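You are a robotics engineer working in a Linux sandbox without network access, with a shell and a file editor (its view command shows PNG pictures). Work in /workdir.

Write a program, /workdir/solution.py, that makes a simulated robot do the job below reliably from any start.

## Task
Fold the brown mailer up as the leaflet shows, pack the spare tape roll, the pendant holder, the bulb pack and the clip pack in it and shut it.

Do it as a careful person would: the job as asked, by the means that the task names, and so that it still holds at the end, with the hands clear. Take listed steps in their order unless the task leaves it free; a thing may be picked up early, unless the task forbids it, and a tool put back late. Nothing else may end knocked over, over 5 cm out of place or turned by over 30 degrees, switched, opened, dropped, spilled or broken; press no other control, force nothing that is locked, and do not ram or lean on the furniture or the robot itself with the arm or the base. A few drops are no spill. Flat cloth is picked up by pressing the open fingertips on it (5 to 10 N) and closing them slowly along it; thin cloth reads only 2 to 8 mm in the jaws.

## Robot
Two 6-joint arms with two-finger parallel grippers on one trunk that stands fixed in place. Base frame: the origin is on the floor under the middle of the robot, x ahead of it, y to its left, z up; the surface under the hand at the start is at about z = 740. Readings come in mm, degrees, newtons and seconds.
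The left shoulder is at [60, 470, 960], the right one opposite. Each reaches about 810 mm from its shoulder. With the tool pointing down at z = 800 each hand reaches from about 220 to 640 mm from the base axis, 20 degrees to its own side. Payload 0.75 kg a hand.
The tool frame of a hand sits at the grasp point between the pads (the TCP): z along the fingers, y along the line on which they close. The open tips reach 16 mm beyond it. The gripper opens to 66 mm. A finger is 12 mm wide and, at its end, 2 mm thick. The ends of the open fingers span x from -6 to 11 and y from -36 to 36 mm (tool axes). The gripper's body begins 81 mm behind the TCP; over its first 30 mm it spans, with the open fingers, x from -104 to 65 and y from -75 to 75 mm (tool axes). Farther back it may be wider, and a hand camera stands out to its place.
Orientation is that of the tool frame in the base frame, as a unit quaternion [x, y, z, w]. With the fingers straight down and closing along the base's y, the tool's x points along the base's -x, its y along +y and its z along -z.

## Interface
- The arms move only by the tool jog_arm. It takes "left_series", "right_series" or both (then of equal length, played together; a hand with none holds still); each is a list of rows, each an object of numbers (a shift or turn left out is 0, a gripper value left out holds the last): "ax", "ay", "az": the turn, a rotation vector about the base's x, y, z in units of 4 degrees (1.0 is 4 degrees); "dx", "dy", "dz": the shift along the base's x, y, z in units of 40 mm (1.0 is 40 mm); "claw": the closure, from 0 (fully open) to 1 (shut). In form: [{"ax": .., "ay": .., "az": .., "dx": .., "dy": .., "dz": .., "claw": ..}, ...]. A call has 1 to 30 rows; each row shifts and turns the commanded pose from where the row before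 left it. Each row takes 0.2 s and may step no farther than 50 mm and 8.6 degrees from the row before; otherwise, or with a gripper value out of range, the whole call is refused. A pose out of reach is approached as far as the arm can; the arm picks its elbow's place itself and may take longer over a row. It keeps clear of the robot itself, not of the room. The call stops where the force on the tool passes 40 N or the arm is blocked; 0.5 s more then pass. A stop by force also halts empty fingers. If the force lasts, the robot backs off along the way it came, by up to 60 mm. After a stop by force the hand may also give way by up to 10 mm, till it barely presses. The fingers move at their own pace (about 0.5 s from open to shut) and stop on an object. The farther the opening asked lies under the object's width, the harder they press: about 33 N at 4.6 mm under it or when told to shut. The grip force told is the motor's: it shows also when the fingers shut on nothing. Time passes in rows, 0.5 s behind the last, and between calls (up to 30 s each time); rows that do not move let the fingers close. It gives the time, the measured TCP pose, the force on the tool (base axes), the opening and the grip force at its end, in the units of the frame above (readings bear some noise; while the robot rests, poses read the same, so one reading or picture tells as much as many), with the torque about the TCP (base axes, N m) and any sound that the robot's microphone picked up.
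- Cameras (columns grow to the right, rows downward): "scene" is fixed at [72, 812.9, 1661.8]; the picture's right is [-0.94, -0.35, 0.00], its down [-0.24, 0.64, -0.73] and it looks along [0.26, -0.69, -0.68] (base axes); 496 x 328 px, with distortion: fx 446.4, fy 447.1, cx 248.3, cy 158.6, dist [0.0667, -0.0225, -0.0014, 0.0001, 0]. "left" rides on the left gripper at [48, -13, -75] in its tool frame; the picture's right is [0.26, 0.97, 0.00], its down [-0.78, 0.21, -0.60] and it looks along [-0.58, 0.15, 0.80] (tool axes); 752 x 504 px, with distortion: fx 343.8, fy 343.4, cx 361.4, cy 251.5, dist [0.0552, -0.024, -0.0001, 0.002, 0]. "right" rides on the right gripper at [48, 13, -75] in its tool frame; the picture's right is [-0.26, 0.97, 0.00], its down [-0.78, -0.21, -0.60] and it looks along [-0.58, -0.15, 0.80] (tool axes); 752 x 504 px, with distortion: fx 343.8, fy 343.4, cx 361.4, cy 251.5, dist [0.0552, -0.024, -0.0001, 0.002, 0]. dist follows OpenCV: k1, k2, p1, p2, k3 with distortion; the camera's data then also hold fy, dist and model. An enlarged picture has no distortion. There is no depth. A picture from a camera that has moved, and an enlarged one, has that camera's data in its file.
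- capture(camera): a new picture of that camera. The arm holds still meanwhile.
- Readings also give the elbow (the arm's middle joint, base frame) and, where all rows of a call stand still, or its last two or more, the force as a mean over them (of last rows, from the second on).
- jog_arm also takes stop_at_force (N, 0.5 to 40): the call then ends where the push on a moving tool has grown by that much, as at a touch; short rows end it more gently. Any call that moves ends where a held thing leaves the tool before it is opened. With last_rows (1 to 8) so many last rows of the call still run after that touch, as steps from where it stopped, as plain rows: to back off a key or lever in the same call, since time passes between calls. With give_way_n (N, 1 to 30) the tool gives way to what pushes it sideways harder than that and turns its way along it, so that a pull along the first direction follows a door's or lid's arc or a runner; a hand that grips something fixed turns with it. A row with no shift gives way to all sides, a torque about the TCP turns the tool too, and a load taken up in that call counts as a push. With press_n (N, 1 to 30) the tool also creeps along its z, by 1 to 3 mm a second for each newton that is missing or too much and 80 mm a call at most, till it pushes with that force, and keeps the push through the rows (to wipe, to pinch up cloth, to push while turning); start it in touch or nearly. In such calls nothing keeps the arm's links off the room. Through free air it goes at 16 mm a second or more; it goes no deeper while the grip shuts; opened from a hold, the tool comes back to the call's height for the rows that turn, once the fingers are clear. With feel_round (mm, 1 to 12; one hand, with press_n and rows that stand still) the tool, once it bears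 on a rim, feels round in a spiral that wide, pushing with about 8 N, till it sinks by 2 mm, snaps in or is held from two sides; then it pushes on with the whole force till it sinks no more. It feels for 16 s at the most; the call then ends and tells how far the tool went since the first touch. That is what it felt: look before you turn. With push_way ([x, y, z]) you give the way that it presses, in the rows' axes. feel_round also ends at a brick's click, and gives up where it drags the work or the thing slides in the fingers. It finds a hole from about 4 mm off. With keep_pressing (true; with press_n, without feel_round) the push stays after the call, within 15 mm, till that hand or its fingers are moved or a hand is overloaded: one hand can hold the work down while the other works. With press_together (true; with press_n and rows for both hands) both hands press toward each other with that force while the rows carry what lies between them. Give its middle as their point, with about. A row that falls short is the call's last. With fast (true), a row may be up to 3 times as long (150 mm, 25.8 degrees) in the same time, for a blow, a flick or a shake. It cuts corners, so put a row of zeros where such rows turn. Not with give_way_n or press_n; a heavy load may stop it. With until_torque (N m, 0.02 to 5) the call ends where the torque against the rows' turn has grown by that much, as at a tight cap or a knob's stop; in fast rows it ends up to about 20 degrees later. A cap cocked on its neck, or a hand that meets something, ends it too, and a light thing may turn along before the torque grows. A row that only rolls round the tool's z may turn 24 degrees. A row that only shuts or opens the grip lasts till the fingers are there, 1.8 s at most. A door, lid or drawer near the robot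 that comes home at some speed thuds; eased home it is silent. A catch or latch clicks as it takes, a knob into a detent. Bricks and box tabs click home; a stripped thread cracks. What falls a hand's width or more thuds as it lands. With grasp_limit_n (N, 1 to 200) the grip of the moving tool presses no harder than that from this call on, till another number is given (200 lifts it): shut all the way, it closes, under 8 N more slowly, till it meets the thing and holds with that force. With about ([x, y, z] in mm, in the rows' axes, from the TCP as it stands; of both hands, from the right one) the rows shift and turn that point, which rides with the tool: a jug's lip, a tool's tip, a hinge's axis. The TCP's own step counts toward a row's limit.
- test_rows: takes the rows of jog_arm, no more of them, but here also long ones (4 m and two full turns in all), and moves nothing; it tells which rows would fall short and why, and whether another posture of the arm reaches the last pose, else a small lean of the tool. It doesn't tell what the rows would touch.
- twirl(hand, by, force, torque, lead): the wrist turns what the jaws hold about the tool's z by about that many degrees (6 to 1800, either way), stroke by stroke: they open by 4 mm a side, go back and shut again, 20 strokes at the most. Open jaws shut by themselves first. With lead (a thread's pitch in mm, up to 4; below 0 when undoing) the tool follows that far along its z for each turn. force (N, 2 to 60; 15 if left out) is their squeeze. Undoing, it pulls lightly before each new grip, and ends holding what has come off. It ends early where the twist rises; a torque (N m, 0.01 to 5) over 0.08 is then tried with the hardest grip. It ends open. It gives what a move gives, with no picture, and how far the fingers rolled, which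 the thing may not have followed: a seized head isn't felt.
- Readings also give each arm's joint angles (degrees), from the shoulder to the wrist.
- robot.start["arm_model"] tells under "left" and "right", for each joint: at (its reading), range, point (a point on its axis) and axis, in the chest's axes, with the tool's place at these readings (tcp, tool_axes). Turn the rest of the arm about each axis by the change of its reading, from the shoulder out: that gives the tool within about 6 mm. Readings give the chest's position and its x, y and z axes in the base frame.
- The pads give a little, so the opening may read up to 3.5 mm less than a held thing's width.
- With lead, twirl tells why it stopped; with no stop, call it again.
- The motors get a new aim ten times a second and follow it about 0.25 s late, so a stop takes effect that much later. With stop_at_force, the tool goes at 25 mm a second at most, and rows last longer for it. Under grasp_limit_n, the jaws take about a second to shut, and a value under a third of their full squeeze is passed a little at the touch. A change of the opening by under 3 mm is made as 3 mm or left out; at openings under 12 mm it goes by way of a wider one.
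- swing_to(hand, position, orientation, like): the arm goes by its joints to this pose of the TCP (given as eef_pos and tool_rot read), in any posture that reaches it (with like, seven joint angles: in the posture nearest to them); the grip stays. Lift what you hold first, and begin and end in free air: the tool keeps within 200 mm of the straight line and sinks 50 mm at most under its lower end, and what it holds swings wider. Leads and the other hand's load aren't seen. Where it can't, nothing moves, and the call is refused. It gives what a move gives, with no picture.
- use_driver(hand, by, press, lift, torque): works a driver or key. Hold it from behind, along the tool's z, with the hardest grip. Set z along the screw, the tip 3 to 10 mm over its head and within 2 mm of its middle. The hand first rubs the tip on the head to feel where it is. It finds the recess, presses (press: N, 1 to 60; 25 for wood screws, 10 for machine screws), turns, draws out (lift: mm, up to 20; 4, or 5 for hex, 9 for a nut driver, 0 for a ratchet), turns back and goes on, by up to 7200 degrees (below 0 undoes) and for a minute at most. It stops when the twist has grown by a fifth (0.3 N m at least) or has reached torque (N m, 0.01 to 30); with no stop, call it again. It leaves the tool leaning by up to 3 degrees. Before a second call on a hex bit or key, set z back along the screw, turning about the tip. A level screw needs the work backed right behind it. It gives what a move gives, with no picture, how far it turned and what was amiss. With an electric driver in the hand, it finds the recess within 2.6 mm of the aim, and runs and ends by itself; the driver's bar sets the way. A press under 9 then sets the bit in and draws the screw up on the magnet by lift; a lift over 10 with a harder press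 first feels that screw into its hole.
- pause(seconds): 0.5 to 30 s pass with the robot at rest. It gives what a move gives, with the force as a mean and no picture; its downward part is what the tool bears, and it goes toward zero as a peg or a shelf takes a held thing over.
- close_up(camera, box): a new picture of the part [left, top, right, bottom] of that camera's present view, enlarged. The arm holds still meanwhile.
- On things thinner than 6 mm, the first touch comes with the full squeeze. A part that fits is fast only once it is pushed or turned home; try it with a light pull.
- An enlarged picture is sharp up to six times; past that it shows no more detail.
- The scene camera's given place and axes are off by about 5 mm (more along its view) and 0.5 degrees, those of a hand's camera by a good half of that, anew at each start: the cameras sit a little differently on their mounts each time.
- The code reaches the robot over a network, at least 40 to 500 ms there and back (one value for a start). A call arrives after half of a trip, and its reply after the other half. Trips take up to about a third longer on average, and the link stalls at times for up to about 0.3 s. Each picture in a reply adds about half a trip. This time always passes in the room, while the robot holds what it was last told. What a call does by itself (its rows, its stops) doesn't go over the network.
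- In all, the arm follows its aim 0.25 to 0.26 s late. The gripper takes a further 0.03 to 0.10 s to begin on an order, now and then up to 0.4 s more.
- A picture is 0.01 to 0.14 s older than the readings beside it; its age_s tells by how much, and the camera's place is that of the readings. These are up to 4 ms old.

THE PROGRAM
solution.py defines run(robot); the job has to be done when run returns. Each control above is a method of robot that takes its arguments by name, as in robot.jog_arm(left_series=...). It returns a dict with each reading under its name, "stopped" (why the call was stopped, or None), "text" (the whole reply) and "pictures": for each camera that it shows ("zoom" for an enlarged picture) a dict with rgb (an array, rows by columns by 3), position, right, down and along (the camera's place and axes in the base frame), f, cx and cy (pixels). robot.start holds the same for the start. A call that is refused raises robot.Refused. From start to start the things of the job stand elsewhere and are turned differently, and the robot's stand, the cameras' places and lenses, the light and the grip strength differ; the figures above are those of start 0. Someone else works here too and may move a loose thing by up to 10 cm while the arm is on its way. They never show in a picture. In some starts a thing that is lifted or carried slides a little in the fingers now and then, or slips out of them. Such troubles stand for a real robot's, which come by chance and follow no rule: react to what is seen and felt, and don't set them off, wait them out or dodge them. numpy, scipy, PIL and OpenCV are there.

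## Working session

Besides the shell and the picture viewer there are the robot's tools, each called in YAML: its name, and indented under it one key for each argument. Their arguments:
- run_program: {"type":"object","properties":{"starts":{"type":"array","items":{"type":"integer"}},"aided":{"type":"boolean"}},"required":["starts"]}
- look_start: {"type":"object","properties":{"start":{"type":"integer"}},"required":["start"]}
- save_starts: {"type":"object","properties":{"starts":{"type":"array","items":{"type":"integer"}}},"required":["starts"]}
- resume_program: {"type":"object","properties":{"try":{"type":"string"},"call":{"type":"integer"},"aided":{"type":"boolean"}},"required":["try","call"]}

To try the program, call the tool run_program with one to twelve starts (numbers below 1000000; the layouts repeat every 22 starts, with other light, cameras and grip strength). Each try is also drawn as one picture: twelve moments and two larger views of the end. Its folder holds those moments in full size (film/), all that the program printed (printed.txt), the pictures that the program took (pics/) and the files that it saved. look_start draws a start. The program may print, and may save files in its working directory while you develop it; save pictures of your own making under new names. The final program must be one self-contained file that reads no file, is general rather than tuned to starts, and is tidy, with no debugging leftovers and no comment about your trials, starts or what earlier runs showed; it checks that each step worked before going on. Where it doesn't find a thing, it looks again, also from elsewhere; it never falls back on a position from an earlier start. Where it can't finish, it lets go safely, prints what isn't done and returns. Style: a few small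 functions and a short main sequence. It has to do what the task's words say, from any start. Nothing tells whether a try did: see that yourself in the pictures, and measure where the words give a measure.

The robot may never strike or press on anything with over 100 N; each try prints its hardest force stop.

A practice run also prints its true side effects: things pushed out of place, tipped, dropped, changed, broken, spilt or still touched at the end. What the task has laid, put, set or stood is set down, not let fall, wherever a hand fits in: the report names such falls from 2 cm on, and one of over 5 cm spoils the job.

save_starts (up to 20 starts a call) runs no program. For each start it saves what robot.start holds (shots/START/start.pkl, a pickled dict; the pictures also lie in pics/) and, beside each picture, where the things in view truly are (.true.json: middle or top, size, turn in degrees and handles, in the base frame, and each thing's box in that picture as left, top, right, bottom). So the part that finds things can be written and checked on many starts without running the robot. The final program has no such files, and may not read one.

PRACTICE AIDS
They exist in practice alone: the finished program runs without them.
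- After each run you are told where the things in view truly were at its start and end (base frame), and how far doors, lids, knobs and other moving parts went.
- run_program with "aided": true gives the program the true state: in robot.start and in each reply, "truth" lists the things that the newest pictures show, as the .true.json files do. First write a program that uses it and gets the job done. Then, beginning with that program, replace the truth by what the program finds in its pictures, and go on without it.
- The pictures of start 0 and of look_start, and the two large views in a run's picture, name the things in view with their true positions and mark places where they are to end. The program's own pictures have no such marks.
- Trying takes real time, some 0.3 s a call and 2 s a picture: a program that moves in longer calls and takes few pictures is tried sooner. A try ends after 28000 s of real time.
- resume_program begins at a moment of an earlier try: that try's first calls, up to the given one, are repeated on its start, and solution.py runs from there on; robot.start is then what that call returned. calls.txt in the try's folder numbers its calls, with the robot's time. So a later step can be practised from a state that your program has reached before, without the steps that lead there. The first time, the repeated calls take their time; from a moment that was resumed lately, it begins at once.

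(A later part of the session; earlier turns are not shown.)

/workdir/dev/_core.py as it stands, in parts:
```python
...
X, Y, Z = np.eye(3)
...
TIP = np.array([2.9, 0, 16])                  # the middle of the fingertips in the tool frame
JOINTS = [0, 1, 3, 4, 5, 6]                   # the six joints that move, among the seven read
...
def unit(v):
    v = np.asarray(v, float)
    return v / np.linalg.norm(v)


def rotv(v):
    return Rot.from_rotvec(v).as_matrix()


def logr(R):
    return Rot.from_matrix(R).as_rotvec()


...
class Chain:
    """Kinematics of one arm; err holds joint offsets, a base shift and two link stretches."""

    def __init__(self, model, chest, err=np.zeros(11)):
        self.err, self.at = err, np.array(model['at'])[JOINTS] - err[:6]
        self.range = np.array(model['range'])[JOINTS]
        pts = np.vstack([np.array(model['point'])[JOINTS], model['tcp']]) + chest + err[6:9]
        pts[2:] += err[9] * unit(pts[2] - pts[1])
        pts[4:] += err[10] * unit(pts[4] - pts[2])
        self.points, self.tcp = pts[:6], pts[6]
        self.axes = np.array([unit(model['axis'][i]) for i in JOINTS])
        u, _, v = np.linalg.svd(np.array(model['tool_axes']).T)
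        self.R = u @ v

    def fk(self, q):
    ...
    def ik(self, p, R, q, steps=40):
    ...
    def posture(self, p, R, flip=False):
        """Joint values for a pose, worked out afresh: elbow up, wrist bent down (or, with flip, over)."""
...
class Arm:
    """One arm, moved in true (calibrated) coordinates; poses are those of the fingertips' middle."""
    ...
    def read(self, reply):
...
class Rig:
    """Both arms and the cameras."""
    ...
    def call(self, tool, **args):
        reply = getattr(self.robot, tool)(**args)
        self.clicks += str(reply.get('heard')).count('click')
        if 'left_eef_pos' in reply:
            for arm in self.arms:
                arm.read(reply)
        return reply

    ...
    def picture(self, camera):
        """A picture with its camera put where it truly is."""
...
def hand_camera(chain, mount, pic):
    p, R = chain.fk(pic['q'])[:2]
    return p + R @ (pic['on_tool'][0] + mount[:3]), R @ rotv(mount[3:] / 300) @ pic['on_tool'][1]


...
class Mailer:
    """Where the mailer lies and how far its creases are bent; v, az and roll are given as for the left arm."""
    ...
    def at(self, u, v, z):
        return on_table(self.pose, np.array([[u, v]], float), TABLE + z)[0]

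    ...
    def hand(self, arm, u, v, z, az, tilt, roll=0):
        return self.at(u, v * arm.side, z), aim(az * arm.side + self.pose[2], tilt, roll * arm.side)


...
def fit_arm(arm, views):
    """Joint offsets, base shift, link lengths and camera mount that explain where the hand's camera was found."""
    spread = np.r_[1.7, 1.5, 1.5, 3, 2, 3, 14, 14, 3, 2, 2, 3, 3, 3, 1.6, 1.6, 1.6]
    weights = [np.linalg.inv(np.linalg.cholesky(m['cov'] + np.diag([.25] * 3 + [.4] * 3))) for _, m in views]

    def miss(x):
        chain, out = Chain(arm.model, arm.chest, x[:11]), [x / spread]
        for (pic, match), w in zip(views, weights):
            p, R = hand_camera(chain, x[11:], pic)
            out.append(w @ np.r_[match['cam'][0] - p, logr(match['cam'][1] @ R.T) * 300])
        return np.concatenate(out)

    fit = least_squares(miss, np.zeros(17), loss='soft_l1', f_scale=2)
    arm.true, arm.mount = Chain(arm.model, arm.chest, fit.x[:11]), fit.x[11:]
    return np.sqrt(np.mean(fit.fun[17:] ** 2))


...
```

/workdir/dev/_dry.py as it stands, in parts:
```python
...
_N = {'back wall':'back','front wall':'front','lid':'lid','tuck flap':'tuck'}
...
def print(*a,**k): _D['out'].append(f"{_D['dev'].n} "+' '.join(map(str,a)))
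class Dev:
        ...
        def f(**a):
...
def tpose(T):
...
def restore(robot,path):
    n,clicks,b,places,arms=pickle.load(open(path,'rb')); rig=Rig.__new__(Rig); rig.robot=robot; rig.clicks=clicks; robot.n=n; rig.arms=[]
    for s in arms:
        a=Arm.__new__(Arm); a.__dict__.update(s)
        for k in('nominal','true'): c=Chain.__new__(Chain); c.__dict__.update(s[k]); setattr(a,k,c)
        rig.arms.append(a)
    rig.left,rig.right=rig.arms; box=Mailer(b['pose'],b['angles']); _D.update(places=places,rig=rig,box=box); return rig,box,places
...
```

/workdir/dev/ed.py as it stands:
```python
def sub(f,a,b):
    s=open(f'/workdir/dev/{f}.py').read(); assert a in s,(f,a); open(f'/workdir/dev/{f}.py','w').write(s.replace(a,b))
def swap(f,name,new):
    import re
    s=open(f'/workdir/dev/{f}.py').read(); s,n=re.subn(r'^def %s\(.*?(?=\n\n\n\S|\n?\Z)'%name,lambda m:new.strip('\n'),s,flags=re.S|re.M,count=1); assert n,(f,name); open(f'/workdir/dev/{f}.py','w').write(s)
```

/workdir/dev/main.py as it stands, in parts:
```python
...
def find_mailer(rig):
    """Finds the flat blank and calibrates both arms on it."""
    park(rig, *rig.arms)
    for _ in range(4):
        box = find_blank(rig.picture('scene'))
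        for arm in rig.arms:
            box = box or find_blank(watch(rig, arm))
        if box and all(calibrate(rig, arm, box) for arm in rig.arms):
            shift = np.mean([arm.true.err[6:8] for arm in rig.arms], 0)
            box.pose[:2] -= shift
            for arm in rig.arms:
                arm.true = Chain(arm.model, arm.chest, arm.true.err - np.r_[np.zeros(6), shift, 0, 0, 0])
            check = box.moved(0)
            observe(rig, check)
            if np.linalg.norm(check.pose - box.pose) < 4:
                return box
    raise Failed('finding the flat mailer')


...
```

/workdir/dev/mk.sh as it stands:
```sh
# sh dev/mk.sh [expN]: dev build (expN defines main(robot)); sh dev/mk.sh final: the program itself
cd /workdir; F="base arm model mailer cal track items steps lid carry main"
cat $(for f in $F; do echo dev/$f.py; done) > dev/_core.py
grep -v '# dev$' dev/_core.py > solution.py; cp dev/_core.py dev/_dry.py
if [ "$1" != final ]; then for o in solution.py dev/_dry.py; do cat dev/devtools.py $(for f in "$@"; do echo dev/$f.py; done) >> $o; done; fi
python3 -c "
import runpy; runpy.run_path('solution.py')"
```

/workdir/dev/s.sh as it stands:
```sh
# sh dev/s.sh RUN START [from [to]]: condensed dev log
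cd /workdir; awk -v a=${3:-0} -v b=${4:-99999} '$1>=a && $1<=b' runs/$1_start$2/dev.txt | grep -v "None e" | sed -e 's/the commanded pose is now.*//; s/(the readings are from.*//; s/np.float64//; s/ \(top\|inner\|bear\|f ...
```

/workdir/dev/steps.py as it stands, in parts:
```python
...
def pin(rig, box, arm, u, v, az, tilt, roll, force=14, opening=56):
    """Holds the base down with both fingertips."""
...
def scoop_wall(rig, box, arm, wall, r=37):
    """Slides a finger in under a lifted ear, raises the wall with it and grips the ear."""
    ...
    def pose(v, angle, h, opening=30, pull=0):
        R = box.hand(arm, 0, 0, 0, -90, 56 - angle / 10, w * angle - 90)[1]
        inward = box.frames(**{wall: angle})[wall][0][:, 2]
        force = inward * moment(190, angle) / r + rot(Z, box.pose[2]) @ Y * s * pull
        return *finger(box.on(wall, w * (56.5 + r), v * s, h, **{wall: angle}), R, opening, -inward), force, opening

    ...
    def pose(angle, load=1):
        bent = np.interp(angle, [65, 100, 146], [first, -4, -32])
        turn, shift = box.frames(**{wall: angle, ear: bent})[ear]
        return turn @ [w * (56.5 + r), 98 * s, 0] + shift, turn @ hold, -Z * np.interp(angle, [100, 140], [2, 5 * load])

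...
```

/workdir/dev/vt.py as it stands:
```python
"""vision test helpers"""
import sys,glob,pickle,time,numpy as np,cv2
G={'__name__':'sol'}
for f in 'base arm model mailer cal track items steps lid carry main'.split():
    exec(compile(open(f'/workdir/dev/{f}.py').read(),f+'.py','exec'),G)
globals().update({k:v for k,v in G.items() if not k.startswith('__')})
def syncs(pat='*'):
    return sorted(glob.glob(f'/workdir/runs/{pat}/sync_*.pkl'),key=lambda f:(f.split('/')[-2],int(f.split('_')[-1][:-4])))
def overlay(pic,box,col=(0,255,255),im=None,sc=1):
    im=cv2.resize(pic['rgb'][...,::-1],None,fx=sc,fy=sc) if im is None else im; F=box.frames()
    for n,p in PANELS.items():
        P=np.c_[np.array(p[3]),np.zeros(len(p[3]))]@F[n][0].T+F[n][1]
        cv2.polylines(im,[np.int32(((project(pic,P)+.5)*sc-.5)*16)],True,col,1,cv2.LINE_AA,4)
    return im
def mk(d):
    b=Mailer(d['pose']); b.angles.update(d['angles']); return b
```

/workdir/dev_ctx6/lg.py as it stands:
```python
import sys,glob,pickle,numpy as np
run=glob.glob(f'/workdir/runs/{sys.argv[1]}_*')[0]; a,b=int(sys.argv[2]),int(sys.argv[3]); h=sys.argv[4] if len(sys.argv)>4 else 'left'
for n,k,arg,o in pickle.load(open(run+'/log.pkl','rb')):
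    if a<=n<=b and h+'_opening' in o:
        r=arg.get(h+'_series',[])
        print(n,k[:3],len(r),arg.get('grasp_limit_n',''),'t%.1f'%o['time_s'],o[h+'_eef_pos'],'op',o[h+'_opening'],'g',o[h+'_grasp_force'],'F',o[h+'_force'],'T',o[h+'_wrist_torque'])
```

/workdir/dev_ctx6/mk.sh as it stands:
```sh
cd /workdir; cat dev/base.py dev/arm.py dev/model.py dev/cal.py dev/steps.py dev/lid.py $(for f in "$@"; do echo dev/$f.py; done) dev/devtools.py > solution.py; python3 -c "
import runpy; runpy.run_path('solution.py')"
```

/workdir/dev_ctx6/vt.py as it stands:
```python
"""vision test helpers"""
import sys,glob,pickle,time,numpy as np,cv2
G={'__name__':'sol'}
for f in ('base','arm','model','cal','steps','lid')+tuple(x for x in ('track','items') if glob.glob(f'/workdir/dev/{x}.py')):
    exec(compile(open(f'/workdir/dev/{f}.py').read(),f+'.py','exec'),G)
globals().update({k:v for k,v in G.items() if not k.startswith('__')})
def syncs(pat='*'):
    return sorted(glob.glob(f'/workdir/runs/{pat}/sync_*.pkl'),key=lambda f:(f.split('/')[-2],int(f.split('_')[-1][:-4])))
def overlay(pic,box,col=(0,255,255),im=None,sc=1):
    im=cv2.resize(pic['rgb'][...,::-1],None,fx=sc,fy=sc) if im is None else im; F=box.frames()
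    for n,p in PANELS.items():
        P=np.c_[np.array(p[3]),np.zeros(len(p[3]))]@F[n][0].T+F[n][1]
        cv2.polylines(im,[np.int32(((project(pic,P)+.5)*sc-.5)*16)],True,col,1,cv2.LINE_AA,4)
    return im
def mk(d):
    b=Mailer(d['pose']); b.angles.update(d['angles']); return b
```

```bash
cd /workdir; ls runs/067_start20/pics | head -8; ls runs/067_start20/pics | wc -l; head -c 600 runs/067_start20/pics/$(ls runs/067_start20/pics | grep right.json | head -1); echo; grep -h " cal " runs/06[4567]_start*/dev.txt | awk '{print $3,$6,$10,$11,$12,$13}' | sed 's/np.float64(//; s/\(\.[0-9][0-9]\)[0-9]*))/\1/' | sort -k2 | tail -14 | tr '\n' '|'; python3 dev/lg.py 067 17 244 259 l bearL back
```

```text
000_left.json
000_left.png
000_right.json
000_right.png
000_scene.json
000_scene.png
003_scene.json
003_scene.png
150
{"position": [267.8, -147.2, 1124.7], "right": [0.2541, 0.9671, -0.0084], "down": [0.7819, -0.2003, 0.5903], "along": [0.5692, -0.1566, -0.8071], "f": 343.8, "cx": 361.4, "cy": 251.5, "fy": 343.4, "dist": [0.0552, -0.024, -0.0001, 0.002, 0], "model": "radial", "age_s": 0.033}
left 1.19 1.8 0.5 -2.3 0.8|left 1.19 1.8 0.5 -2.4 0.7|left 1.24 -0. 1.8 0.5 -2.3|right 1.35 3.3 -1.4 -2.9 3.5|left 1.40 -0.3 -2.2 0.4 -1.1|left 1.43 -0.4 -2.3 0.5 -1.1|right 1.43 0.3 4. 0.3 -1.2|right 1.44 3.4 -1.3 -3. 3.7|left 1.50 -0.3 -2.3 0.3 -1.1|right 1.56 0.2 4. 0.3 -1.2|right 1.75 0.2 -8. -1.5 0.7|right 1.77 0.3 -7.9 -1.5 0.5|right 1.78 0.3 -7.9 -1.5 0.5|right 1.86 0.2 -8. -1.5 0.6|246 scoop_wall:890 jog 1 [328,431,261] lag [-2,1,1] op 29.6 F [4,-1,0] M[354,4]-1t0 bearL=8 back=-0 
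247 scoop_wall:892 swi 0 [449,140,87] lag [119,-290,-173] op 29.6 F [-7,1,2] M[354,4]-1t0 bearL=8 back=-0 
248 scoop_wall:894 jog 5 [452,141,21] lag [1,-1,2] op 29.6 F [-3,0,1] M[354,4]-1t0 bearL=8 back=-0 
249 scoop_wall:895 jog 3 [451,141,21] lag [0,-1,2] op 29.6 F [-2,0,0] M[354,4]-1t0 bearL=8 back=-0 
250 scoop_wall:895 jog 3 [450,143,19] lag [-1,1,0] op 29.6 F [-3,1,0] M[354,4]-1t0 bearL=8 back=-0 
251 scoop_wall:895 jog 3 [451,143,20] lag [0,1,1] op 29.6 F [-2,2,1] M[354,4]-1t0 bearL=8 back=-0 
252 scoop_wall:895 jog 3 [451,143,19] lag [-1,0,0] op 29.6 F [-2,1,0] M[354,4]-1t0 bearL=8 back=-0 
253 scoop_wall:894 jog 3 [452,142,18] lag [1,0,2] op 29.6 F [0,0,0] M[354,4]-1t0 bearL=8 back=-0 
254 scoop_wall:895 jog 3 [453,142,19] lag [1,0,3] op 29.6 F [2,0,0] M[354,4]-1t0 bearL=8 back=-0 
255 scoop_wall:895 jog 3 [452,142,18] lag [1,0,2] op 29.6 F [2,-1,-1] M[354,4]-1t0 bearL=8 back=-0 
256 scoop_wall:895 jog 3 [451,142,17] lag [0,0,1] op 29.6 F [3,-1,-2] M[354,4]-1t0 bearL=8 back=-0 
257 scoop_wall:895 jog 3 [450,143,16] lag [-1,0,0] op 29.6 F [-1,1,-1] M[354,4]-1t0 bearL=8 back=-0 
258 scoop_wall:896 jog 23 [400,67,40] lag [-15,-9,0] op 29.6 F [6,-3,-5] M[365,-12]-16t0 bearL=7 back=-0 
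259 scoop_wall:898 jog 3 [418,92,37] lag [-13,-8,2] op 0.0 F [-6,3,2] M[365,-12]-16t0 bearL=7 back=-0 
```

```bash
cd /workdir; ls runs/064_start0/pics | grep json | head -24 | tr '\n' ' '; grep capture runs/064_start0/calls.txt | head -20 | cut -d' ' -f1 | tr '\n' ' '; ls runs/064_start0/pics | wc -l;  ls runs/067_start20/pics | grep json | head -24 | tr '\n' ' '
```

```text
000_left.json 000_right.json 000_scene.json 003_scene.json 005_left.json 008_left.json 010_left.json 013_left.json 015_left.json 018_left.json 020_left.json 022_left.json 026_right.json 029_right.json 031_right.json 034_right.json 036_right.json 039_right.json 041_right.json 044_right.json 046_right.json 051_left.json 054_right.json 060_left.json 3 5 7 9 11 13 15 17 19 22 24 26 28 30 32 34 36 38 42 45 208
000_left.json 000_right.json 000_scene.json 003_scene.json 005_left.json 008_left.json 010_left.json 013_left.json 015_left.json 018_left.json 020_left.json 023_left.json 026_right.json 029_right.json 031_right.json 034_right.json 036_right.json 039_right.json 041_right.json 044_right.json 046_right.json 049_scene.json 051_left.json 054_left.json 
```

```bash
cd /workdir; python3 - <<'E'
import sys; sys.path.insert(0,'dev')
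from ed import *
sub('views',"seen=set()","files=iter(sorted((f[:-5] for f in glob.glob(run+'/pics/*.json') if '/000_' not in f),key=lambda f:int(f.split('/')[-1].split('_')[0])))")
sub('views',"        if k=='capture' and any","        if k=='capture' and n<45: f=next(files)\n        if k=='capture' and any")
sub('views',"f=f'{run}/pics/{n:03d}_{h}'; ","assert f.endswith(h),(f,n); ")
E
time python3 dev/views.py 2>&1 | tail -3
```

```text
[('start0', 'l', 8), ('start0', 'r', 9), ('start2', 'l', 8), ('start2', 'r', 8), ('start4', 'l', 8), ('start4', 'r', 9), ('start5', 'l', 8), ('start5', 'r', 8), ('start8', 'l', 8), ('start8', 'r', 9), ('start9', 'l', 8), ('start9', 'r', 8), ('start1', 'l', 8), ('start1', 'r', 8), ('start10', 'l', 8), ('start10', 'r', 9), ('start3', 'l', 8), ('start3', 'r', 9), ('start11', 'l', 9), ('start11', 'r', 8), ('start12', 'l', 8), ('start12', 'r', 8), ('start14', 'l', 9), ('start14', 'r', 8), ('start15', 'l', 9), ('start15', 'r', 8), ('start16', 'l', 8), ('start16', 'r', 8), ('start6', 'l', 9), ('start6', 'r', 3), ('start7', 'l', 8), ('start7', 'r', 9), ('start17', 'l', 8), ('start17', 'r', 8), ('start18', 'l', 8), ('start18', 'r', 8), ('start19', 'l', 8), ('start19', 'r', 8), ('start20', 'l', 8), ('start20', 'r', 9)]
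real	0m48.707s
user	1m23.415s
sys	0m1.350s
```

```bash
cd /workdir; cat > dev/ext.py <<'E'
import sys,os; os.environ['OMP_NUM_THREADS']='1'; sys.path.insert(0,'/workdir/dev')
from vt import *
from multiprocessing import Pool
np.set_printoptions(precision=2,suppress=True,linewidth=200)
D=[d for d in pickle.load(open('/workdir/v/views.pkl','rb')) if len(d[4])>6]
def load(ch,q):
    p,R,pts,axes=ch.fk(q); masses=[(0.8,(pts[1]+pts[2])/2),(0.55,(pts[2]+pts[3])/2),(0.4,(pts[3]+pts[4])/2),(0.1,pts[4]),(0.7,p-R[:,2]*115)]
    m=[sum(m*9.81e-3*(c-pts[j]) for m,c in masses[max(j-1,0):]) for j in range(6)]; return np.sum(np.cross(m,-Z)*axes,1)
SP=np.r_[1.7,1.5,1.5,3,2,3,14,14,3,2,2,3,3,3,1.6,1.6,1.6]
EXT={'none':(0,1),'comp':(6,1.5),'back':(6,1),'dir':(6,.5),'gain':(6,1.5),'tilt':(2,1),'axes':(18,.5),'mount':(6,6),'wrist':(9,2)}
def fit(a):
    d,e=a; _,h,model,chest,V=d; n,s=EXT[e]; nom=Chain(model,chest); L=[load(nom,p['q']) for p,_ in V]; q0=np.mean([p['q'] for p,_ in V],0)
    W=[np.linalg.inv(np.linalg.cholesky(m['cov']+np.diag([.25]*3+[.4]*3))) for _,m in V]
    def miss(x):
        ch=Chain(model,chest,x[:11]); y=x[17:]; out=[x[:17]/SP,y/s]
        if e=='axes': ch.axes=np.array([unit(a+np.radians(v)) for a,v in zip(ch.axes,y.reshape(6,3))])
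        if e=='wrist': ch.points=ch.points.copy(); ch.points[3:]+=y.reshape(3,3)
        for (pic,m),w,l in zip(V,W,L):
            q=pic['q']+(y*l if e=='comp' else y*np.tanh(l/.03) if e=='back' else y*np.sign(pic['q']-pic['from']) if e=='dir' else y*np.radians(pic['q']-q0) if e=='gain' else 0)
            p,R=hand_camera(ch,x[11:17]+(y if e=='mount' else 0),{**pic,'q':q})
            if e=='tilt': T=rotv(np.radians([*y,0])); p=T@(p-ch.points[0])+ch.points[0]; R=T@R
            out.append(w@np.r_[m['cam'][0]-p,logr(m['cam'][1]@R.T)*300])
        return np.concatenate(out)
    f=least_squares(miss,np.zeros(17+n),max_nfev=12); return np.sqrt(np.mean(f.fun[17+n:]**2)),f.x
if __name__=='__main__':
  with Pool() as P:
    for e in sys.argv[1:]:
        r=P.map(fit,[(d,e) for d in D]); m=np.array([x[0] for x in r]); Y=np.array([x[1][17:] for x in r]); k=[i for i,d in enumerate(D) if d[0]=='start20' and d[1]=='right'][0]
        print(e,f'rms {m.mean():.2f} max {m.max():.2f} s20 {m[k]:.2f}','mean',Y.mean(0)[:9],'sd',Y.std(0)[:9],'s20',Y[k][:9],flush=True)
E
time python3 dev/ext.py none comp back dir gain tilt axes mount wrist
```

```text
Traceback (most recent call last):
  File "/workdir/dev/ext.py", line 28, in <module>
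    r=P.map(fit,[(d,e) for d in D]); m=np.array([x[0] for x in r]); Y=np.array([x[1][17:] for x in r]); k=[i for i,d in enumerate(D) if d[0]=='start20' and d[1]=='right'][0]
                                                                                                          ~~~~~~~~~~~~~~~~~~~~~~~~~~~~~~~~~~~~~~~~~~~~~~~~~~~~~~~~~~~~~~~~^^^
IndexError: list index out of range

real	0m3.841s
user	0m6.873s
sys	0m0.081s
```

```bash
cd /workdir; sed -i "s/d\[0\]=='start20'/d[0].endswith('start20')/" dev/ext.py; time python3 dev/ext.py none comp back dir gain tilt axes mount wrist
```

```text
none rms 0.95 max 1.72 s20 1.72 mean [] sd [] s20 []
comp rms 0.90 max 1.64 s20 1.64 mean [-0.   -0.01 -0.01  0.05 -0.02  0.  ] sd [0.   0.02 0.13 0.32 0.38 0.  ] s20 [-0.    0.05 -0.38  0.29  0.7   0.01]
back rms 0.92 max 1.68 s20 1.68 mean [ 0.   -0.03  0.01  0.02  0.02  0.  ] sd [0.   0.12 0.08 0.07 0.04 0.06] s20 [0.   0.05 0.09 0.08 0.09 0.15]
dir rms 0.86 max 1.64 s20 1.64 mean [-0.01  0.   -0.01  0.02 -0.02 -0.02] sd [0.02 0.02 0.05 0.05 0.09 0.04] s20 [-0.01  0.04  0.02 -0.04  0.13 -0.  ]
gain rms 0.89 max 1.68 s20 1.68 mean [-0.13 -0.13  0.    0.03  0.08 -0.01] sd [0.23 0.28 0.23 0.09 0.21 0.03] s20 [-0.41 -0.1  -0.38  0.03 -0.45 -0.01]
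tilt rms 0.75 max 0.97 s20 0.74 mean [-0.    0.07] sd [0.21 0.32] s20 [-0.62 -0.46]
axes rms 0.72 max 0.92 s20 0.72 mean [ 0.03  0.    0.    0.   -0.15 -0.04 -0.01 -0.07 -0.  ] sd [0.25 0.16 0.   0.18 0.11 0.16 0.09 0.07 0.15] s20 [-0.2   0.41 -0.   -0.18 -0.22 -0.23  0.04  0.05 -0.16]
mount rms 0.95 max 1.71 s20 1.71 mean [-0.77  0.14 -0.17 -0.09 -0.05  0.48] sd [1.76 1.49 2.11 0.94 0.94 1.33] s20 [-2.12  2.43  2.28  0.5   0.12  3.04]
wrist rms 0.79 max 1.02 s20 0.94 mean [ 0.17  0.09 -0.51  0.16 -0.34  0.13  0.09  0.05  0.  ] sd [0.37 0.34 0.5  0.49 0.46 0.43 0.88 1.24 0.01] s20 [ 0.34 -0.28  0.17 -0.83 -1.   -0.46 -2.58  1.38  0.02]
real	0m41.914s
user	1m19.048s
sys	0m0.100s
```

```bash
cd /workdir; python3 - <<'E'
s=open('dev/ext.py').read()
s=s.replace("SP=np.r_[1.7,1.5,1.5,3,2,3,14,14,3,2,2,3,3,3,1.6,1.6,1.6]","SP=np.r_[1.7,1.5,1.5,3,2,3,14,14,3,2,2,3,3,3,1.6,1.6,1.6,.4,.4]")
s=s.replace("y=x[17:]; out=[x[:17]/SP","y=x[19:]; out=[x[:19]/SP").replace("if e=='tilt': T=rotv(np.radians([*y,0]))","if 1: T=rotv(np.radians([*x[17:19],0]))").replace("np.zeros(17+n)","np.zeros(19+n)").replace("f.fun[17+n:]","f.fun[19+n:]").replace("x[1][17:]","x[1][19:]")
s+="        if e=='none': A=np.array([x[1] for x in r]); print('sd',A.std(0),'mean',A.mean(0)); S={(d[0],d[1]):a for d,a in zip(D,A)}; B=np.array([(S[k,'left'],S[k,'right']) for k,h in S if h=='left' and (k,'right') in S]); print('corr',np.array([np.corrcoef(B[:,0,j],B[:,1,j])[0,1] for j in range(19)]))\n"
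open('dev/ext.py','w').write(s)
E
time python3 dev/ext.py none comp back dir gain axes mount wrist
```

```text
none rms 0.75 max 0.97 s20 0.75 mean [] sd [] s20 []
sd [0.72 0.34 0.25 2.34 1.34 1.93 4.56 2.21 0.91 0.66 0.62 2.16 1.87 2.17 0.98 0.98 0.14 0.19 0.31] mean [ 0.06 -0.05 -0.03 -0.35  0.2  -0.62  0.09 -0.12 -0.49 -0.18  0.38 -1.    0.14 -0.09 -0.07 -0.05  0.03 -0.    0.07]
corr [-0.03 -0.44 -0.27 -0.08 -0.13  0.4  -0.12 -0.05 -0.12  0.06  0.38  0.16 -0.02  0.08 -0.08  0.08  0.02 -0.23 -0.59]
comp rms 0.73 max 0.94 s20 0.72 mean [-0.   -0.01  0.   -0.01 -0.14  0.  ] sd [0.   0.02 0.1  0.24 0.27 0.  ] s20 [ 0.    0.01 -0.1   0.07 -0.18  0.01]
back rms 0.74 max 0.97 s20 0.74 mean [ 0.    0.01 -0.    0.03  0.01  0.  ] sd [0.   0.1  0.08 0.05 0.03 0.05] s20 [ 0.    0.03  0.08  0.04 -0.01  0.09]
dir rms 0.71 max 0.89 s20 0.74 mean [-0.01  0.01 -0.    0.02  0.01 -0.02] sd [0.02 0.02 0.03 0.04 0.03 0.04] s20 [-0.01 -0.01  0.   -0.02  0.01 -0.01]
gain rms 0.72 max 0.89 s20 0.74 mean [-0.11 -0.07  0.04  0.04  0.11 -0.01] sd [0.2  0.22 0.16 0.07 0.17 0.03] s20 [-0.25 -0.04 -0.13  0.02 -0.11 -0.01]
axes rms 0.70 max 0.91 s20 0.71 mean [ 0.03  0.06  0.    0.   -0.14 -0.04 -0.01 -0.04  0.  ] sd [0.14 0.11 0.   0.17 0.1  0.1  0.06 0.05 0.07] s20 [-0.06  0.18 -0.   -0.2  -0.24 -0.09 -0.04 -0.05 -0.01]
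mount rms 0.75 max 0.97 s20 0.75 mean [-0.79  0.16 -0.07 -0.07 -0.05  0.44] sd [1.77 1.5  2.15 0.94 0.94 1.28] s20 [-2.06  1.95  3.16 -0.05  0.08  0.63]
wrist rms 0.71 max 0.94 s20 0.74 mean [ 0.24  0.08 -0.48  0.12 -0.36  0.12 -0.17  0.12  0.  ] sd [0.38 0.38 0.47 0.48 0.42 0.42 0.53 0.61 0.01] s20 [-0.03  0.03 -0.09 -0.74 -0.89 -0.22 -0.83 -0.15  0.01]
real	0m40.200s
user	1m18.146s
sys	0m0.111s
```

```bash
cd /workdir; python3 - <<'E'
import sys; sys.path.insert(0,'dev')
from ed import *
sub('base','''err holds joint offsets, a base shift and two link stretches."""''','''err holds joint offsets, a base shift, two link stretches and a base tilt."""''')
sub('base','err=np.zeros(11)','err=np.zeros(13)')
sub('base','''        self.points, self.tcp = pts[:6], pts[6]
        self.axes = np.array([unit(model['axis'][i]) for i in JOINTS])
''','''        tilt = rotv(np.radians([*err[11:], 0]))
        pts = (pts - pts[0]) @ tilt.T + pts[0]
        self.points, self.tcp = pts[:6], pts[6]
        self.axes = np.array([tilt @ unit(model['axis'][i]) for i in JOINTS])
''')
sub('base','self.R = u @ v','self.R = tilt @ u @ v')
sub('cal','14, 14, 3, 2, 2, 3, 3, 3,','14, 14, 3, 2, 2, .4, .4, 3, 3, 3,')
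sub('cal','x[:11]','x[:13]'); sub('cal','x[11:]','x[13:]'); sub('cal','np.zeros(17)','np.zeros(19)'); sub('cal','fit.fun[17:]','fit.fun[19:]')
sub('cal','Joint offsets, base shift, link lengths and camera mount that explain where','The errors of the arm and of the camera mount that explain where')
sub('main','np.r_[np.zeros(6), shift, 0, 0, 0]','np.r_[np.zeros(6), shift, np.zeros(5)]')
E
cat > /tmp/t4.py <<'E'
import sys; sys.path.insert(0,'/workdir/dev')
from vt import *
np.set_printoptions(precision=1,suppress=True,linewidth=200)
D=[d for d in pickle.load(open('/workdir/v/views.pkl','rb')) if len(d[4])>6]
st=pickle.load(open('/workdir/shots/0/start.pkl','rb'))
for run,h,model,chest,V in D:
    if h!='left': continue
    s=int(run.split('start')[1]); arm=Arm(h,pickle.load(open(f'/workdir/shots/{s}/start.pkl','rb'))); m=fit_arm(arm,V)
    cks=sorted(glob.glob(f'/workdir/runs/{run}/ck_*.pkl'),key=lambda f:int(f.split('_')[-1][:-4])) or glob.glob(f'/workdir/runs/0{run}/ck_*.pkl')
    if not cks: continue
    old=Chain.__new__(Chain); old.__dict__.update(pickle.load(open(cks[0],'rb'))[4][0]['true']); out=[]
    for x,w in ((344,1),(386,-1)):
        b=Mailer([x,12,0]); R=b.hand(arm,0,0,0,-90,56,-90)[1]; p=b.at(93*w,140,16); q=old.ik(p-R@TIP,R,arm.nominal.posture(p-R@TIP,R,w>0))[0]; out.append(arm.pose(q)[0]-p)
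    print(run[4:],round(m,2),arm.true.err[11:],*out)
E
python3 /tmp/t4.py; sh dev/s.sh 067 17 236 236;  grep -E "^(236|273|45) " runs/067_start17/dev.txt
```

```text
start0 0.77 [-0.3 -0.2] [1.3 1.9 0.2] [ 1.7  1.9 -0. ]
start2 0.8 [0.2 0.3] [-0.8  1.8 -0.6] [-1.1  1.1 -0.1]
start4 0.84 [0.  0.4] [ 0.9  0.5 -1.6] [ 0.9 -0.1 -0.7]
start5 0.85 [ 0.  -0.2] [-6.1  3.7  0.7] [-6.   2.8  0. ]
start8 0.81 [-0.   0.4] [-5.1  3.7 -1.5] [-5.2  0.7 -0.3]
start9 0.75 [-0.1 -0.2] [-1.5 -1.4  0.5] [-1.4 -0.1 -0. ]
start1 0.77 [-0.2 -0.2] [ 3.  -2.6  0.4] [ 3.4 -2.4 -0. ]
start10 0.7 [-0.1 -0. ] [ 1.  -3.1 -0.1] [ 1.1 -2.2 -0. ]
start3 0.82 [-0.1  0.3] [ 4.9 -3.6 -1.2] [ 4.9 -2.5 -0.3]
start11 0.97 [0.3 0.1] [-2.6  2.8 -0.1] [-3.1  1.8  0.1]
start12 0.59 [ 0. -0.] [ 1.3 -2.9  0.1] [ 1.3 -2.2  0. ]
start14 0.83 [0.2 0.1] [ 2.3 -4.1 -0.4] [ 2.  -3.8 -0.1]
start15 0.64 [-0.3 -0.2] [ 4.9 -1.5  0.3] [5.3 0.3 0. ]
start16 0.64 [-0.3  0.4] [-0.4  1.6 -2. ] [-0.1  0.2 -0.5]
start6 0.79 [-0.  -0.8] [ 2.2 -1.8  4. ] [3.1 1.1 0.9]
start7 0.85 [ 0.1 -0. ] [5.4 1.5 0.2] [5.4 0.2 0. ]
start17 0.65 [-0.  -0.2] [-2.9  3.9  0.6] [-2.7  2.7  0. ]
start18 0.69 [-0.1  0.2] [ 0.6 -1.3 -0.8] [ 0.6 -1.8 -0. ]
start19 0.78 [ 0.  -0.3] [-1.2  0.1  0.4] [-1.2 -0.2 -0.4]
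236 lift_flap 2 435 [355 1 -1] e [ 0.9 -3.3 -0.4] innerL=6(12) bearL=7 innerR=3(9)
45 find_mailer 2 458 [362 -28 -23] e [ 0.9 -3.  -0.5]
236 lift_flap 2 435 [355   1  -1] e [ 0.9 -3.3 -0.4] innerL=6(12) bearL=7 innerR=3(9)
273 fold_wall 2 424 [364 -14 -16] e [ 0.9 -3.1 -0.5] back=1 innerL=6(12) bearL=7 innerR=4(9) bearR=-0
```

```bash
cd /workdir; cat > dev/exp34.py <<'E'
_move=Rig.move
def move(rig,paths,**k):
    P=paths.get(rig.left,[])
    if len(P)==10 and k.get('speed')==40:
        a=rig.left; p0=a.pose(a.goal)[0]; p1,R,*m=P[0]
        for t in (0,.35,.6,1,1.5):
            _move(rig,{a:[(p0+(p1-p0)*t,R,*m)]},**k); rig.picture('left'); rig.call('close_up',camera='scene',box=[200,120,320,200]) if 0 else None
            T=rig.robot.truth; print(t,a.pose()[0]-[0,0,740],tpose(T),{_N[x['name'][13:]]:x['now'] for x in T if 'now' in x and 'left back' in x['name']},a.force)
        raise SystemExit
    return _move(rig,paths,**k)
Rig.move=move
def main(robot):
    rig,box,places=restore(robot,'/workdir/runs/067_start17/ck_236.pkl')
    pin(rig,box,rig.right,-5,20,-85,35,0)
    try: scoop_wall(rig,box,rig.left,'back')
    except SystemExit: pass
E
ls runs/067_start17/ck_2*; sh dev/mk.sh exp34; sh dev/s.sh 067 18 560 900 | grep -v " item " | sed 's/e \[[^]]*\]//'
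```

```text
runs/067_start17/ck_218.pkl
runs/067_start17/ck_236.pkl
runs/067_start17/ck_273.pkl
runs/067_start17/ck_295.pkl
566 !heard ['latch_side:1056', 'move:288'] click, click
580 fold_side 2 855 [399 -7 -2]  front=88 back=87 outerL=89 topL=83 innerL=98 innerR=1(8)
598 fold_side 2 857 [396 -6 -1]  innerR=1(8)
614 fold_side 2 854 [393 -7 0]  innerR=1(8)
632 fold_side 2 801 [390 -8 1]  innerR=1(8)
658 fold 1 419 [392 -9 1]  front=87 back=87 outerR=31? topR=2 innerR=10
664 FAULT latch
664 folding the right side: injected
680 fold_side 2 840 [381 -22 6]  front=88 back=88 outerR=50 topR=36(58) innerR=58(33)
691 folding the right side: the side is caught
707 fold_side 2 778 [370 -3 9]  front=88 back=87 outerR=50 topR=23(58) innerR=73(34)
748 folding the right side: the tabs did not click
764 fold_side 2 815 [367 13 8]  front=91 back=89 outerR=50 topR=0(11) innerR=75(64)
789 folding the right side: a move was stopped: out of reach
805 fold_side 2 699 [358 29 4]  front=90 back=89 outerR=51 topR=-0(6) innerR=74(67)
831 folding the right side: a move was stopped: out of reach
847 fold_side 2 609 [349 44 0]  front=89 back=89 outerR=50 topR=-1 innerR=74
847 Not done: folding the right side.
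```

resume_program:
  try: "067_start17"
  call: 236
  aided: true

```text
start 17: the program ran to its end; ended at 376 s after 28 calls; force stops 0; side effects: spares is still touched; spares left back ear is still touched; picture: runs/068_start17/film.png
truly, at the start (base frame, mm): brown mailer middle [361.0, -25.0, 741.0], turned -112.0 degrees; spare tape roll middle [409.0, 278.0, 748.0], turned 56.0 degrees; brown mailer inside top [365.0, -26.0, 743.0], turned -112.0 degrees; pendant holder middle [330.0, 219.0, 756.0], turned -53.0 degrees; bulb pack middle [260.0, -316.0, 755.0], turned -103.0 degrees; clip pack middle [400.0, -300.0, 751.0], turned -119.0 degrees; brown mailer right back ear middle [395.0, -163.0, 741.0], turned to 0.0 degrees (shut 90.0, open 0.0); brown mailer right lid wing middle [479.0, -185.0, 741.0], turned to 0.0 degrees (shut 90.0, open 0.0); brown mailer right inner wall middle [290.0, -197.0, 741.0], turned to 0.0 degrees (shut 90.0, open 0.0); brown mailer right wall top middle [302.0, -168.0, 741.0], turned to 0.0 degrees (shut 90.0, open 0.0); brown mailer right outer wall middle [315.0, -138.0, 741.0], turned to -0.0 degrees (shut 90.0, open 0.0); brown mailer left front ear middle [327.0, 113.0, 741.0], turned to -0.0 degrees (shut 90.0, open 0.0); brown mailer left outer wall middle [408.0, 88.0, 741.0], turned to -0.0 degrees (shut 90.0, open 0.0); brown mailer left wall top middle [420.0, 118.0, 741.0], turned to 0.0 degrees (shut 90.0, open 0.0); brown mailer left inner wall middle [432.0, 148.0, 741.0], turned to 0.0 degrees (shut 90.0, open 0.0); brown mailer back wall middle [440.0, -58.0, 741.0], turned to -0.0 degrees (shut 90.0, open 0.0)
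truly, at the end (base frame, mm): brown mailer middle [358.0, -2.0, 741.0], turned -94.0 degrees; spare tape roll middle [479.0, 485.0, 748.0], turned 20.0 degrees; brown mailer inside top [362.0, -2.0, 743.0], turned -94.0 degrees; pendant holder middle [365.0, 483.0, 756.0], turned -53.0 degrees; bulb pack middle [372.0, -479.0, 755.0], turned -179.0 degrees; clip pack middle [487.0, -477.0, 751.0], turned -179.0 degrees; brown mailer left back ear middle [451.0, 106.0, 744.0], turned to 6.1 degrees (shut 90.0, open 0.0); brown mailer front wall middle [273.0, 5.0, 742.0], turned to 0.1 degrees (shut 90.0, open 0.0); brown mailer left wall top middle [370.0, 153.0, 742.0], turned to -0.0 degrees (shut 90.0, open 0.0); brown mailer back wall middle [444.0, -8.0, 741.0], turned to -0.0 degrees (shut 90.0, open 0.0); brown mailer left lid wing middle [536.0, 88.0, 742.0], turned to 0.0 degrees (shut 90.0, open 0.0); brown mailer left outer wall middle [368.0, 120.0, 742.0], turned to 0.0 degrees (shut 90.0, open 0.0); brown mailer left inner wall middle [373.0, 184.0, 748.0], turned to 12.5 degrees (shut 90.0, open 0.0); brown mailer right outer wall middle [349.0, -124.0, 742.0], turned to 0.1 degrees (shut 90.0, open 0.0); brown mailer right front ear middle [265.0, -110.0, 742.0], turned to 0.0 degrees (shut 90.0, open 0.0); brown mailer right back ear middle [433.0, -123.0, 742.0], turned to 0.0 degrees (shut 90.0, open 0.0)
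truly, parts that move: brown mailer right back ear turns from 90 (shut) to 0 (open) degrees: 0 at the start, 0 to 0 on the way, 0 at the end; brown mailer right lid wing turns from 90 (shut) to 0 (open) degrees: 0 at the start, 0 to 0 on the way, 0 at the end; brown mailer right inner wall turns from 90 (shut) to 0 (open) degrees: 0 at the start, 0 to 29.2 on the way, 8.6 at the end; brown mailer right wall top turns from 90 (shut) to 0 (open) degrees: 0 at the start, 0 to 9.6 on the way, 0.2 at the end; brown mailer right outer wall turns from 90 (shut) to 0 (open) degrees: -0 at the start, -0.1 to 0.1 on the way, 0.1 at the end; brown mailer left front ear turns from 90 (shut) to 0 (open) degrees: -0 at the start, -0 to -0 on the way, 0 at the end; brown mailer left outer wall turns from 90 (shut) to 0 (open) degrees: -0 at the start, -0.1 to -0 on the way, 0 at the end; brown mailer left wall top turns from 90 (shut) to 0 (open) degrees: 0 at the start, 0 to 1.5 on the way, -0 at the end
264 1.5 [459.  121.1  15.3] [358.2  -1.8  -4.3] {'bearL': 6.1} [-5.  12.4  3.9]
```

```bash
cd /workdir; python3 dev/lg.py 067 18 659 730 r outerR topR innerR back front | cut -c1-150; sh dev/s.sh 067 18 566 632 | wc -l; python3 dev/lg.py 067 18 581 625 l topL innerL | grep -E "press:82[34]|pause|lift" | cut -c1-150
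```

```text
659 raise_side:1019 jog 1 [329,-432,261] lag [-1,-2,1] op 9.9 F [6,0,1] M[392,-12]1t0 back=88 front=88 
660 raise_side:1021 swi 0 [390,-245,116] lag [60,185,-144] op 9.9 F [1,0,2] M[392,-12]1t0 innerR=11 back=88 front=88 
661 raise_side:1022 jog 5 [394,-244,58] lag [3,1,1] op 9.9 F [2,0,-1] M[392,-12]1t0 topR=0 innerR=11 back=88 front=88 
662 raise_side:1023 jog 19 [391,-96,64] lag [0,-2,-2] op 56.0 F [-4,-7,4] M[393,-10]1t0 outerR=90 topR=28 innerR=28 
663 roll_side:1042 jog 8 [393,-87,39] lag [3,1,3] op 35.4 F [-4,-5,4] M[394,-10]1t0 outerR=90 topR=99 innerR=32 
664 roll_side:1045 jog 5 [386,-91,20] lag [-3,1,-1] op 25.8 F [-2,-5,4] M[393,-10]1t0 outerR=90 topR=99 innerR=60 
669 resume:253 swi 0 [386,-91,19] lag [0,0,0] op 26.1 F [0,0,-2] M[393,-10]1t0 outerR=90 topR=99 innerR=60 back=88 front=88 
670 let_go:803 jog 1 [386,-91,19] lag [0,0,0] op 40.0 F [1,1,-2] M[393,-11]1t0 outerR=89 topR=97 innerR=53 back=88 front=88 
671 back_off:809 jog 7 [357,-91,110] lag [-2,0,1] op 40.3 F [-1,-1,-1] M[371,-29]-2t20 outerR=77 topR=74 innerR=41 back=88 front=88 
672 park:793 swi 0 [330,-429,262] lag [-28,-338,153] op 40.0 F [6,1,2] M[383,-24]6t0 outerR=51 topR=58 innerR=33 
676 watch:814 jog 1 [329,-430,261] lag [-1,0,1] op 66.1 F [2,0,0] M[383,-24]6t0 back=88 front=88 
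677 watch:815 swi 0 [321,-170,249] lag [-9,260,-11] op 66.1 F [-4,-4,-2] M[383,-24]6t0 outerR=51 topR=58 innerR=33 
680 park:793 swi 0 [330,-430,261] lag [10,-260,11] op 66.1 F [5,1,1] M[383,-24]6t0 outerR=51 topR=58 innerR=33 
689 catch_side:1032 jog 1 [327,-431,261] lag [-3,-1,1] op 66.1 F [2,1,-1] M[383,-26]6t0 back=88 front=88 
690 catch_side:1034 swi 0 [385,-187,98] lag [55,243,-162] op 66.1 F [2,0,3] M[383,-26]6t0 outerR=50 topR=58 innerR=33 
691 catch_side:1035 jog 15 [387,-107,56] lag [5,-11,-6] op 66.1 F [-3,-13,2] M[386,-21]6t0 outerR=62 topR=48 innerR=46 
696 resume:253 swi 0 [381,-97,58] lag [0,0,0] op 66.1 F [0,-1,-1] M[371,-5]9t0 outerR=55 topR=58 innerR=34 back=88 front=88 
697 let_go:803 jog 1 [381,-97,58] lag [0,0,0] op 66.1 F [1,1,0] M[371,-5]9t0 outerR=55 topR=58 innerR=34 back=88 front=88 
698 back_off:809 jog 7 [380,-148,134] lag [-1,-2,1] op 66.1 F [0,1,0] M[370,-5]9t0 outerR=51 topR=58 innerR=34 back=88 front=88 
699 park:793 swi 0 [330,-430,261] lag [-51,-284,129] op 66.1 F [-1,0,-4] M[370,-5]9t0 outerR=51 topR=58 innerR=34 
703 watch:814 jog 1 [331,-431,263] lag [1,-1,3] op 66.1 F [1,0,-2] M[370,-5]9t0 back=88 front=88 
704 watch:815 swi 0 [321,-170,248] lag [-9,260,-12] op 66.1 F [-4,-4,-2] M[370,-5]9t0 topR=58 innerR=34 
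707 park:793 swi 0 [331,-430,262] lag [11,-260,11] op 66.1 F [5,1,1] M[370,-5]9t0 outerR=51 topR=58 innerR=34 
716 catch_side:1032 jog 1 [328,-432,261] lag [-2,-2,1] op 66.1 F [3,0,-1] M[371,-5]9t0 back=88 front=88 
717 catch_side:1034 swi 0 [383,-168,98] lag [53,262,-162] op 66.1 F [2,0,2] M[371,-6]9t0 outerR=51 topR=58 innerR=34 
718 catch_side:1035 jog 15 [381,-86,56] lag [6,-9,-6] op 66.1 F [-4,-10,1] M[374,-1]9t0 outerR=64 topR=53 innerR=43 
719 roll_side:1042 jog 8 [385,-82,45] lag [7,-1,9] op 50.5 F [-3,-12,10] M[376,-1]9t2 outerR=69 topR=-0 innerR=117 
720 roll_side:1045 jog 5 [387,-83,35] lag [9,3,15] op 52.2 F [1,-9,16] M[374,0]9t0 outerR=70 topR=8 innerR=109 
721 latch_side:1053 jog 4 [383,-89,35] lag [4,4,9] op 52.2 F [2,0,3] M[370,-6]9t0 outerR=70 topR=8 innerR=108 
722 latch_side:1054 jog 1 [384,-89,36] lag [5,4,9] op 52.5 F [3,2,2] M[370,-6]9t0 outerR=70 topR=11 innerR=106 
723 latch_side:1055 pau 0 [384,-89,36] lag [5,4,9] op 52.5 F [3,1,1] M[370,-6]9t0 outerR=70 topR=11 innerR=106 
724 latch_side:1056 jog 20 [372,-93,8] lag [-7,-1,-4] op 43.8 F [-3,-2,3] M[368,-8]8t0 outerR=71 topR=14 innerR=72 row 19 (right hand): the held thing
725 resume:253 swi 0 [372,-93,8] lag [-6,0,-4] op 43.8 F [2,4,20] M[368,-8]8t0 outerR=71 topR=14 innerR=72 
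726 latch_side:1056 jog 1 [373,-92,8] lag [-6,0,-3] op 43.8 F [3,3,20] M[368,-8]8t0 outerR=71 topR=14 innerR=72 
727 latch_side:1057 jog 2 [378,-92,10] lag [-1,1,-2] op 43.2 F [-3,-4,4] M[369,-7]9t0 outerR=72 topR=12 innerR=74 
728 latch_side:1058 jog 1 [378,-91,10] lag [-1,1,-2] op 43.2 F [-2,-2,5] M[370,-7]9t0 outerR=72 topR=12 innerR=74 
729 latch_side:1053 jog 4 [379,-93,22] lag [0,-1,-5] op 43.2 F [0,2,-1] M[370,-10]9t3 outerR=69 topR=11 innerR=75 
730 latch_side:1054 jog 1 [379,-93,22] lag [0,-1,-5] op 43.2 F [0,-1,-2] M[370,-9]9t4 outerR=69 topR=11 innerR=75 
5
588 press:823 jog 4 [394,81,60] lag [-4,1,-2] op 0.0 F [12,-5,24] M[398,-8]-1t0 topL=95 innerL=86 
590 lift:788 jog 6 [399,81,99] lag [0,1,-1] op 0.0 F [0,-1,-1] M[397,-8]-1t0 topL=95 innerL=85 
604 press:823 jog 4 [391,82,60] lag [-3,1,-2] op 0.0 F [14,-6,25] M[396,-8]0t0 topL=95 innerL=85 
606 lift:788 jog 6 [393,79,97] lag [-1,-2,-3] op 0.0 F [1,-2,0] M[394,-9]0t0 topL=95 innerL=85 
622 press:823 jog 4 [386,81,60] lag [-2,0,-2] op 0.0 F [11,2,28] M[393,-8]0t0 topL=95 innerL=85 
624 lift:788 jog 6 [388,79,99] lag [0,-2,-1] op 0.0 F [1,-3,-1] M[391,-9]1t0 topL=94 innerL=86 
```

```bash
cd /workdir; cat runs/068_start17/dev.txt; ls runs/068_start17/pics | grep left.png; python3 - <<'E'
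import cv2,glob,numpy as np
F=sorted(glob.glob('/workdir/runs/068_start17/pics/*left.png'))[-5:]
cv2.imwrite('/workdir/v/a.png',np.hstack([cv2.resize(cv2.imread(f)[170:400,250:500],None,fx=2,fy=2) for f in (F[0],F[2],F[4])]))
E
```

```text
256 0 [451.2 141.9  16.9] [354.2   4.4  -0.6] {'bearL': 7.9} [ 1.9  0.2 -1.5]
258 0.35 [451.5 135.5  17.6] [354.2   4.2  -0.6] {'bearL': 7.9} [-4.2  2.7  2.7]
260 0.6 [454.6 133.   17.1] [354.2   4.2  -0.6] {'bearL': 7.8} [-6.1  6.6  5. ]
262 1 [458.1 129.8  15.6] [354.8   2.4  -1.3] {'bearL': 5.8} [-6.2 10.6  4.5]
264 1.5 [459.  121.1  15.3] [358.2  -1.8  -4.3] {'bearL': 6.1} [-5.  12.4  3.9]
295_left.png
297_left.png
299_left.png
302_left.png
304_left.png
```

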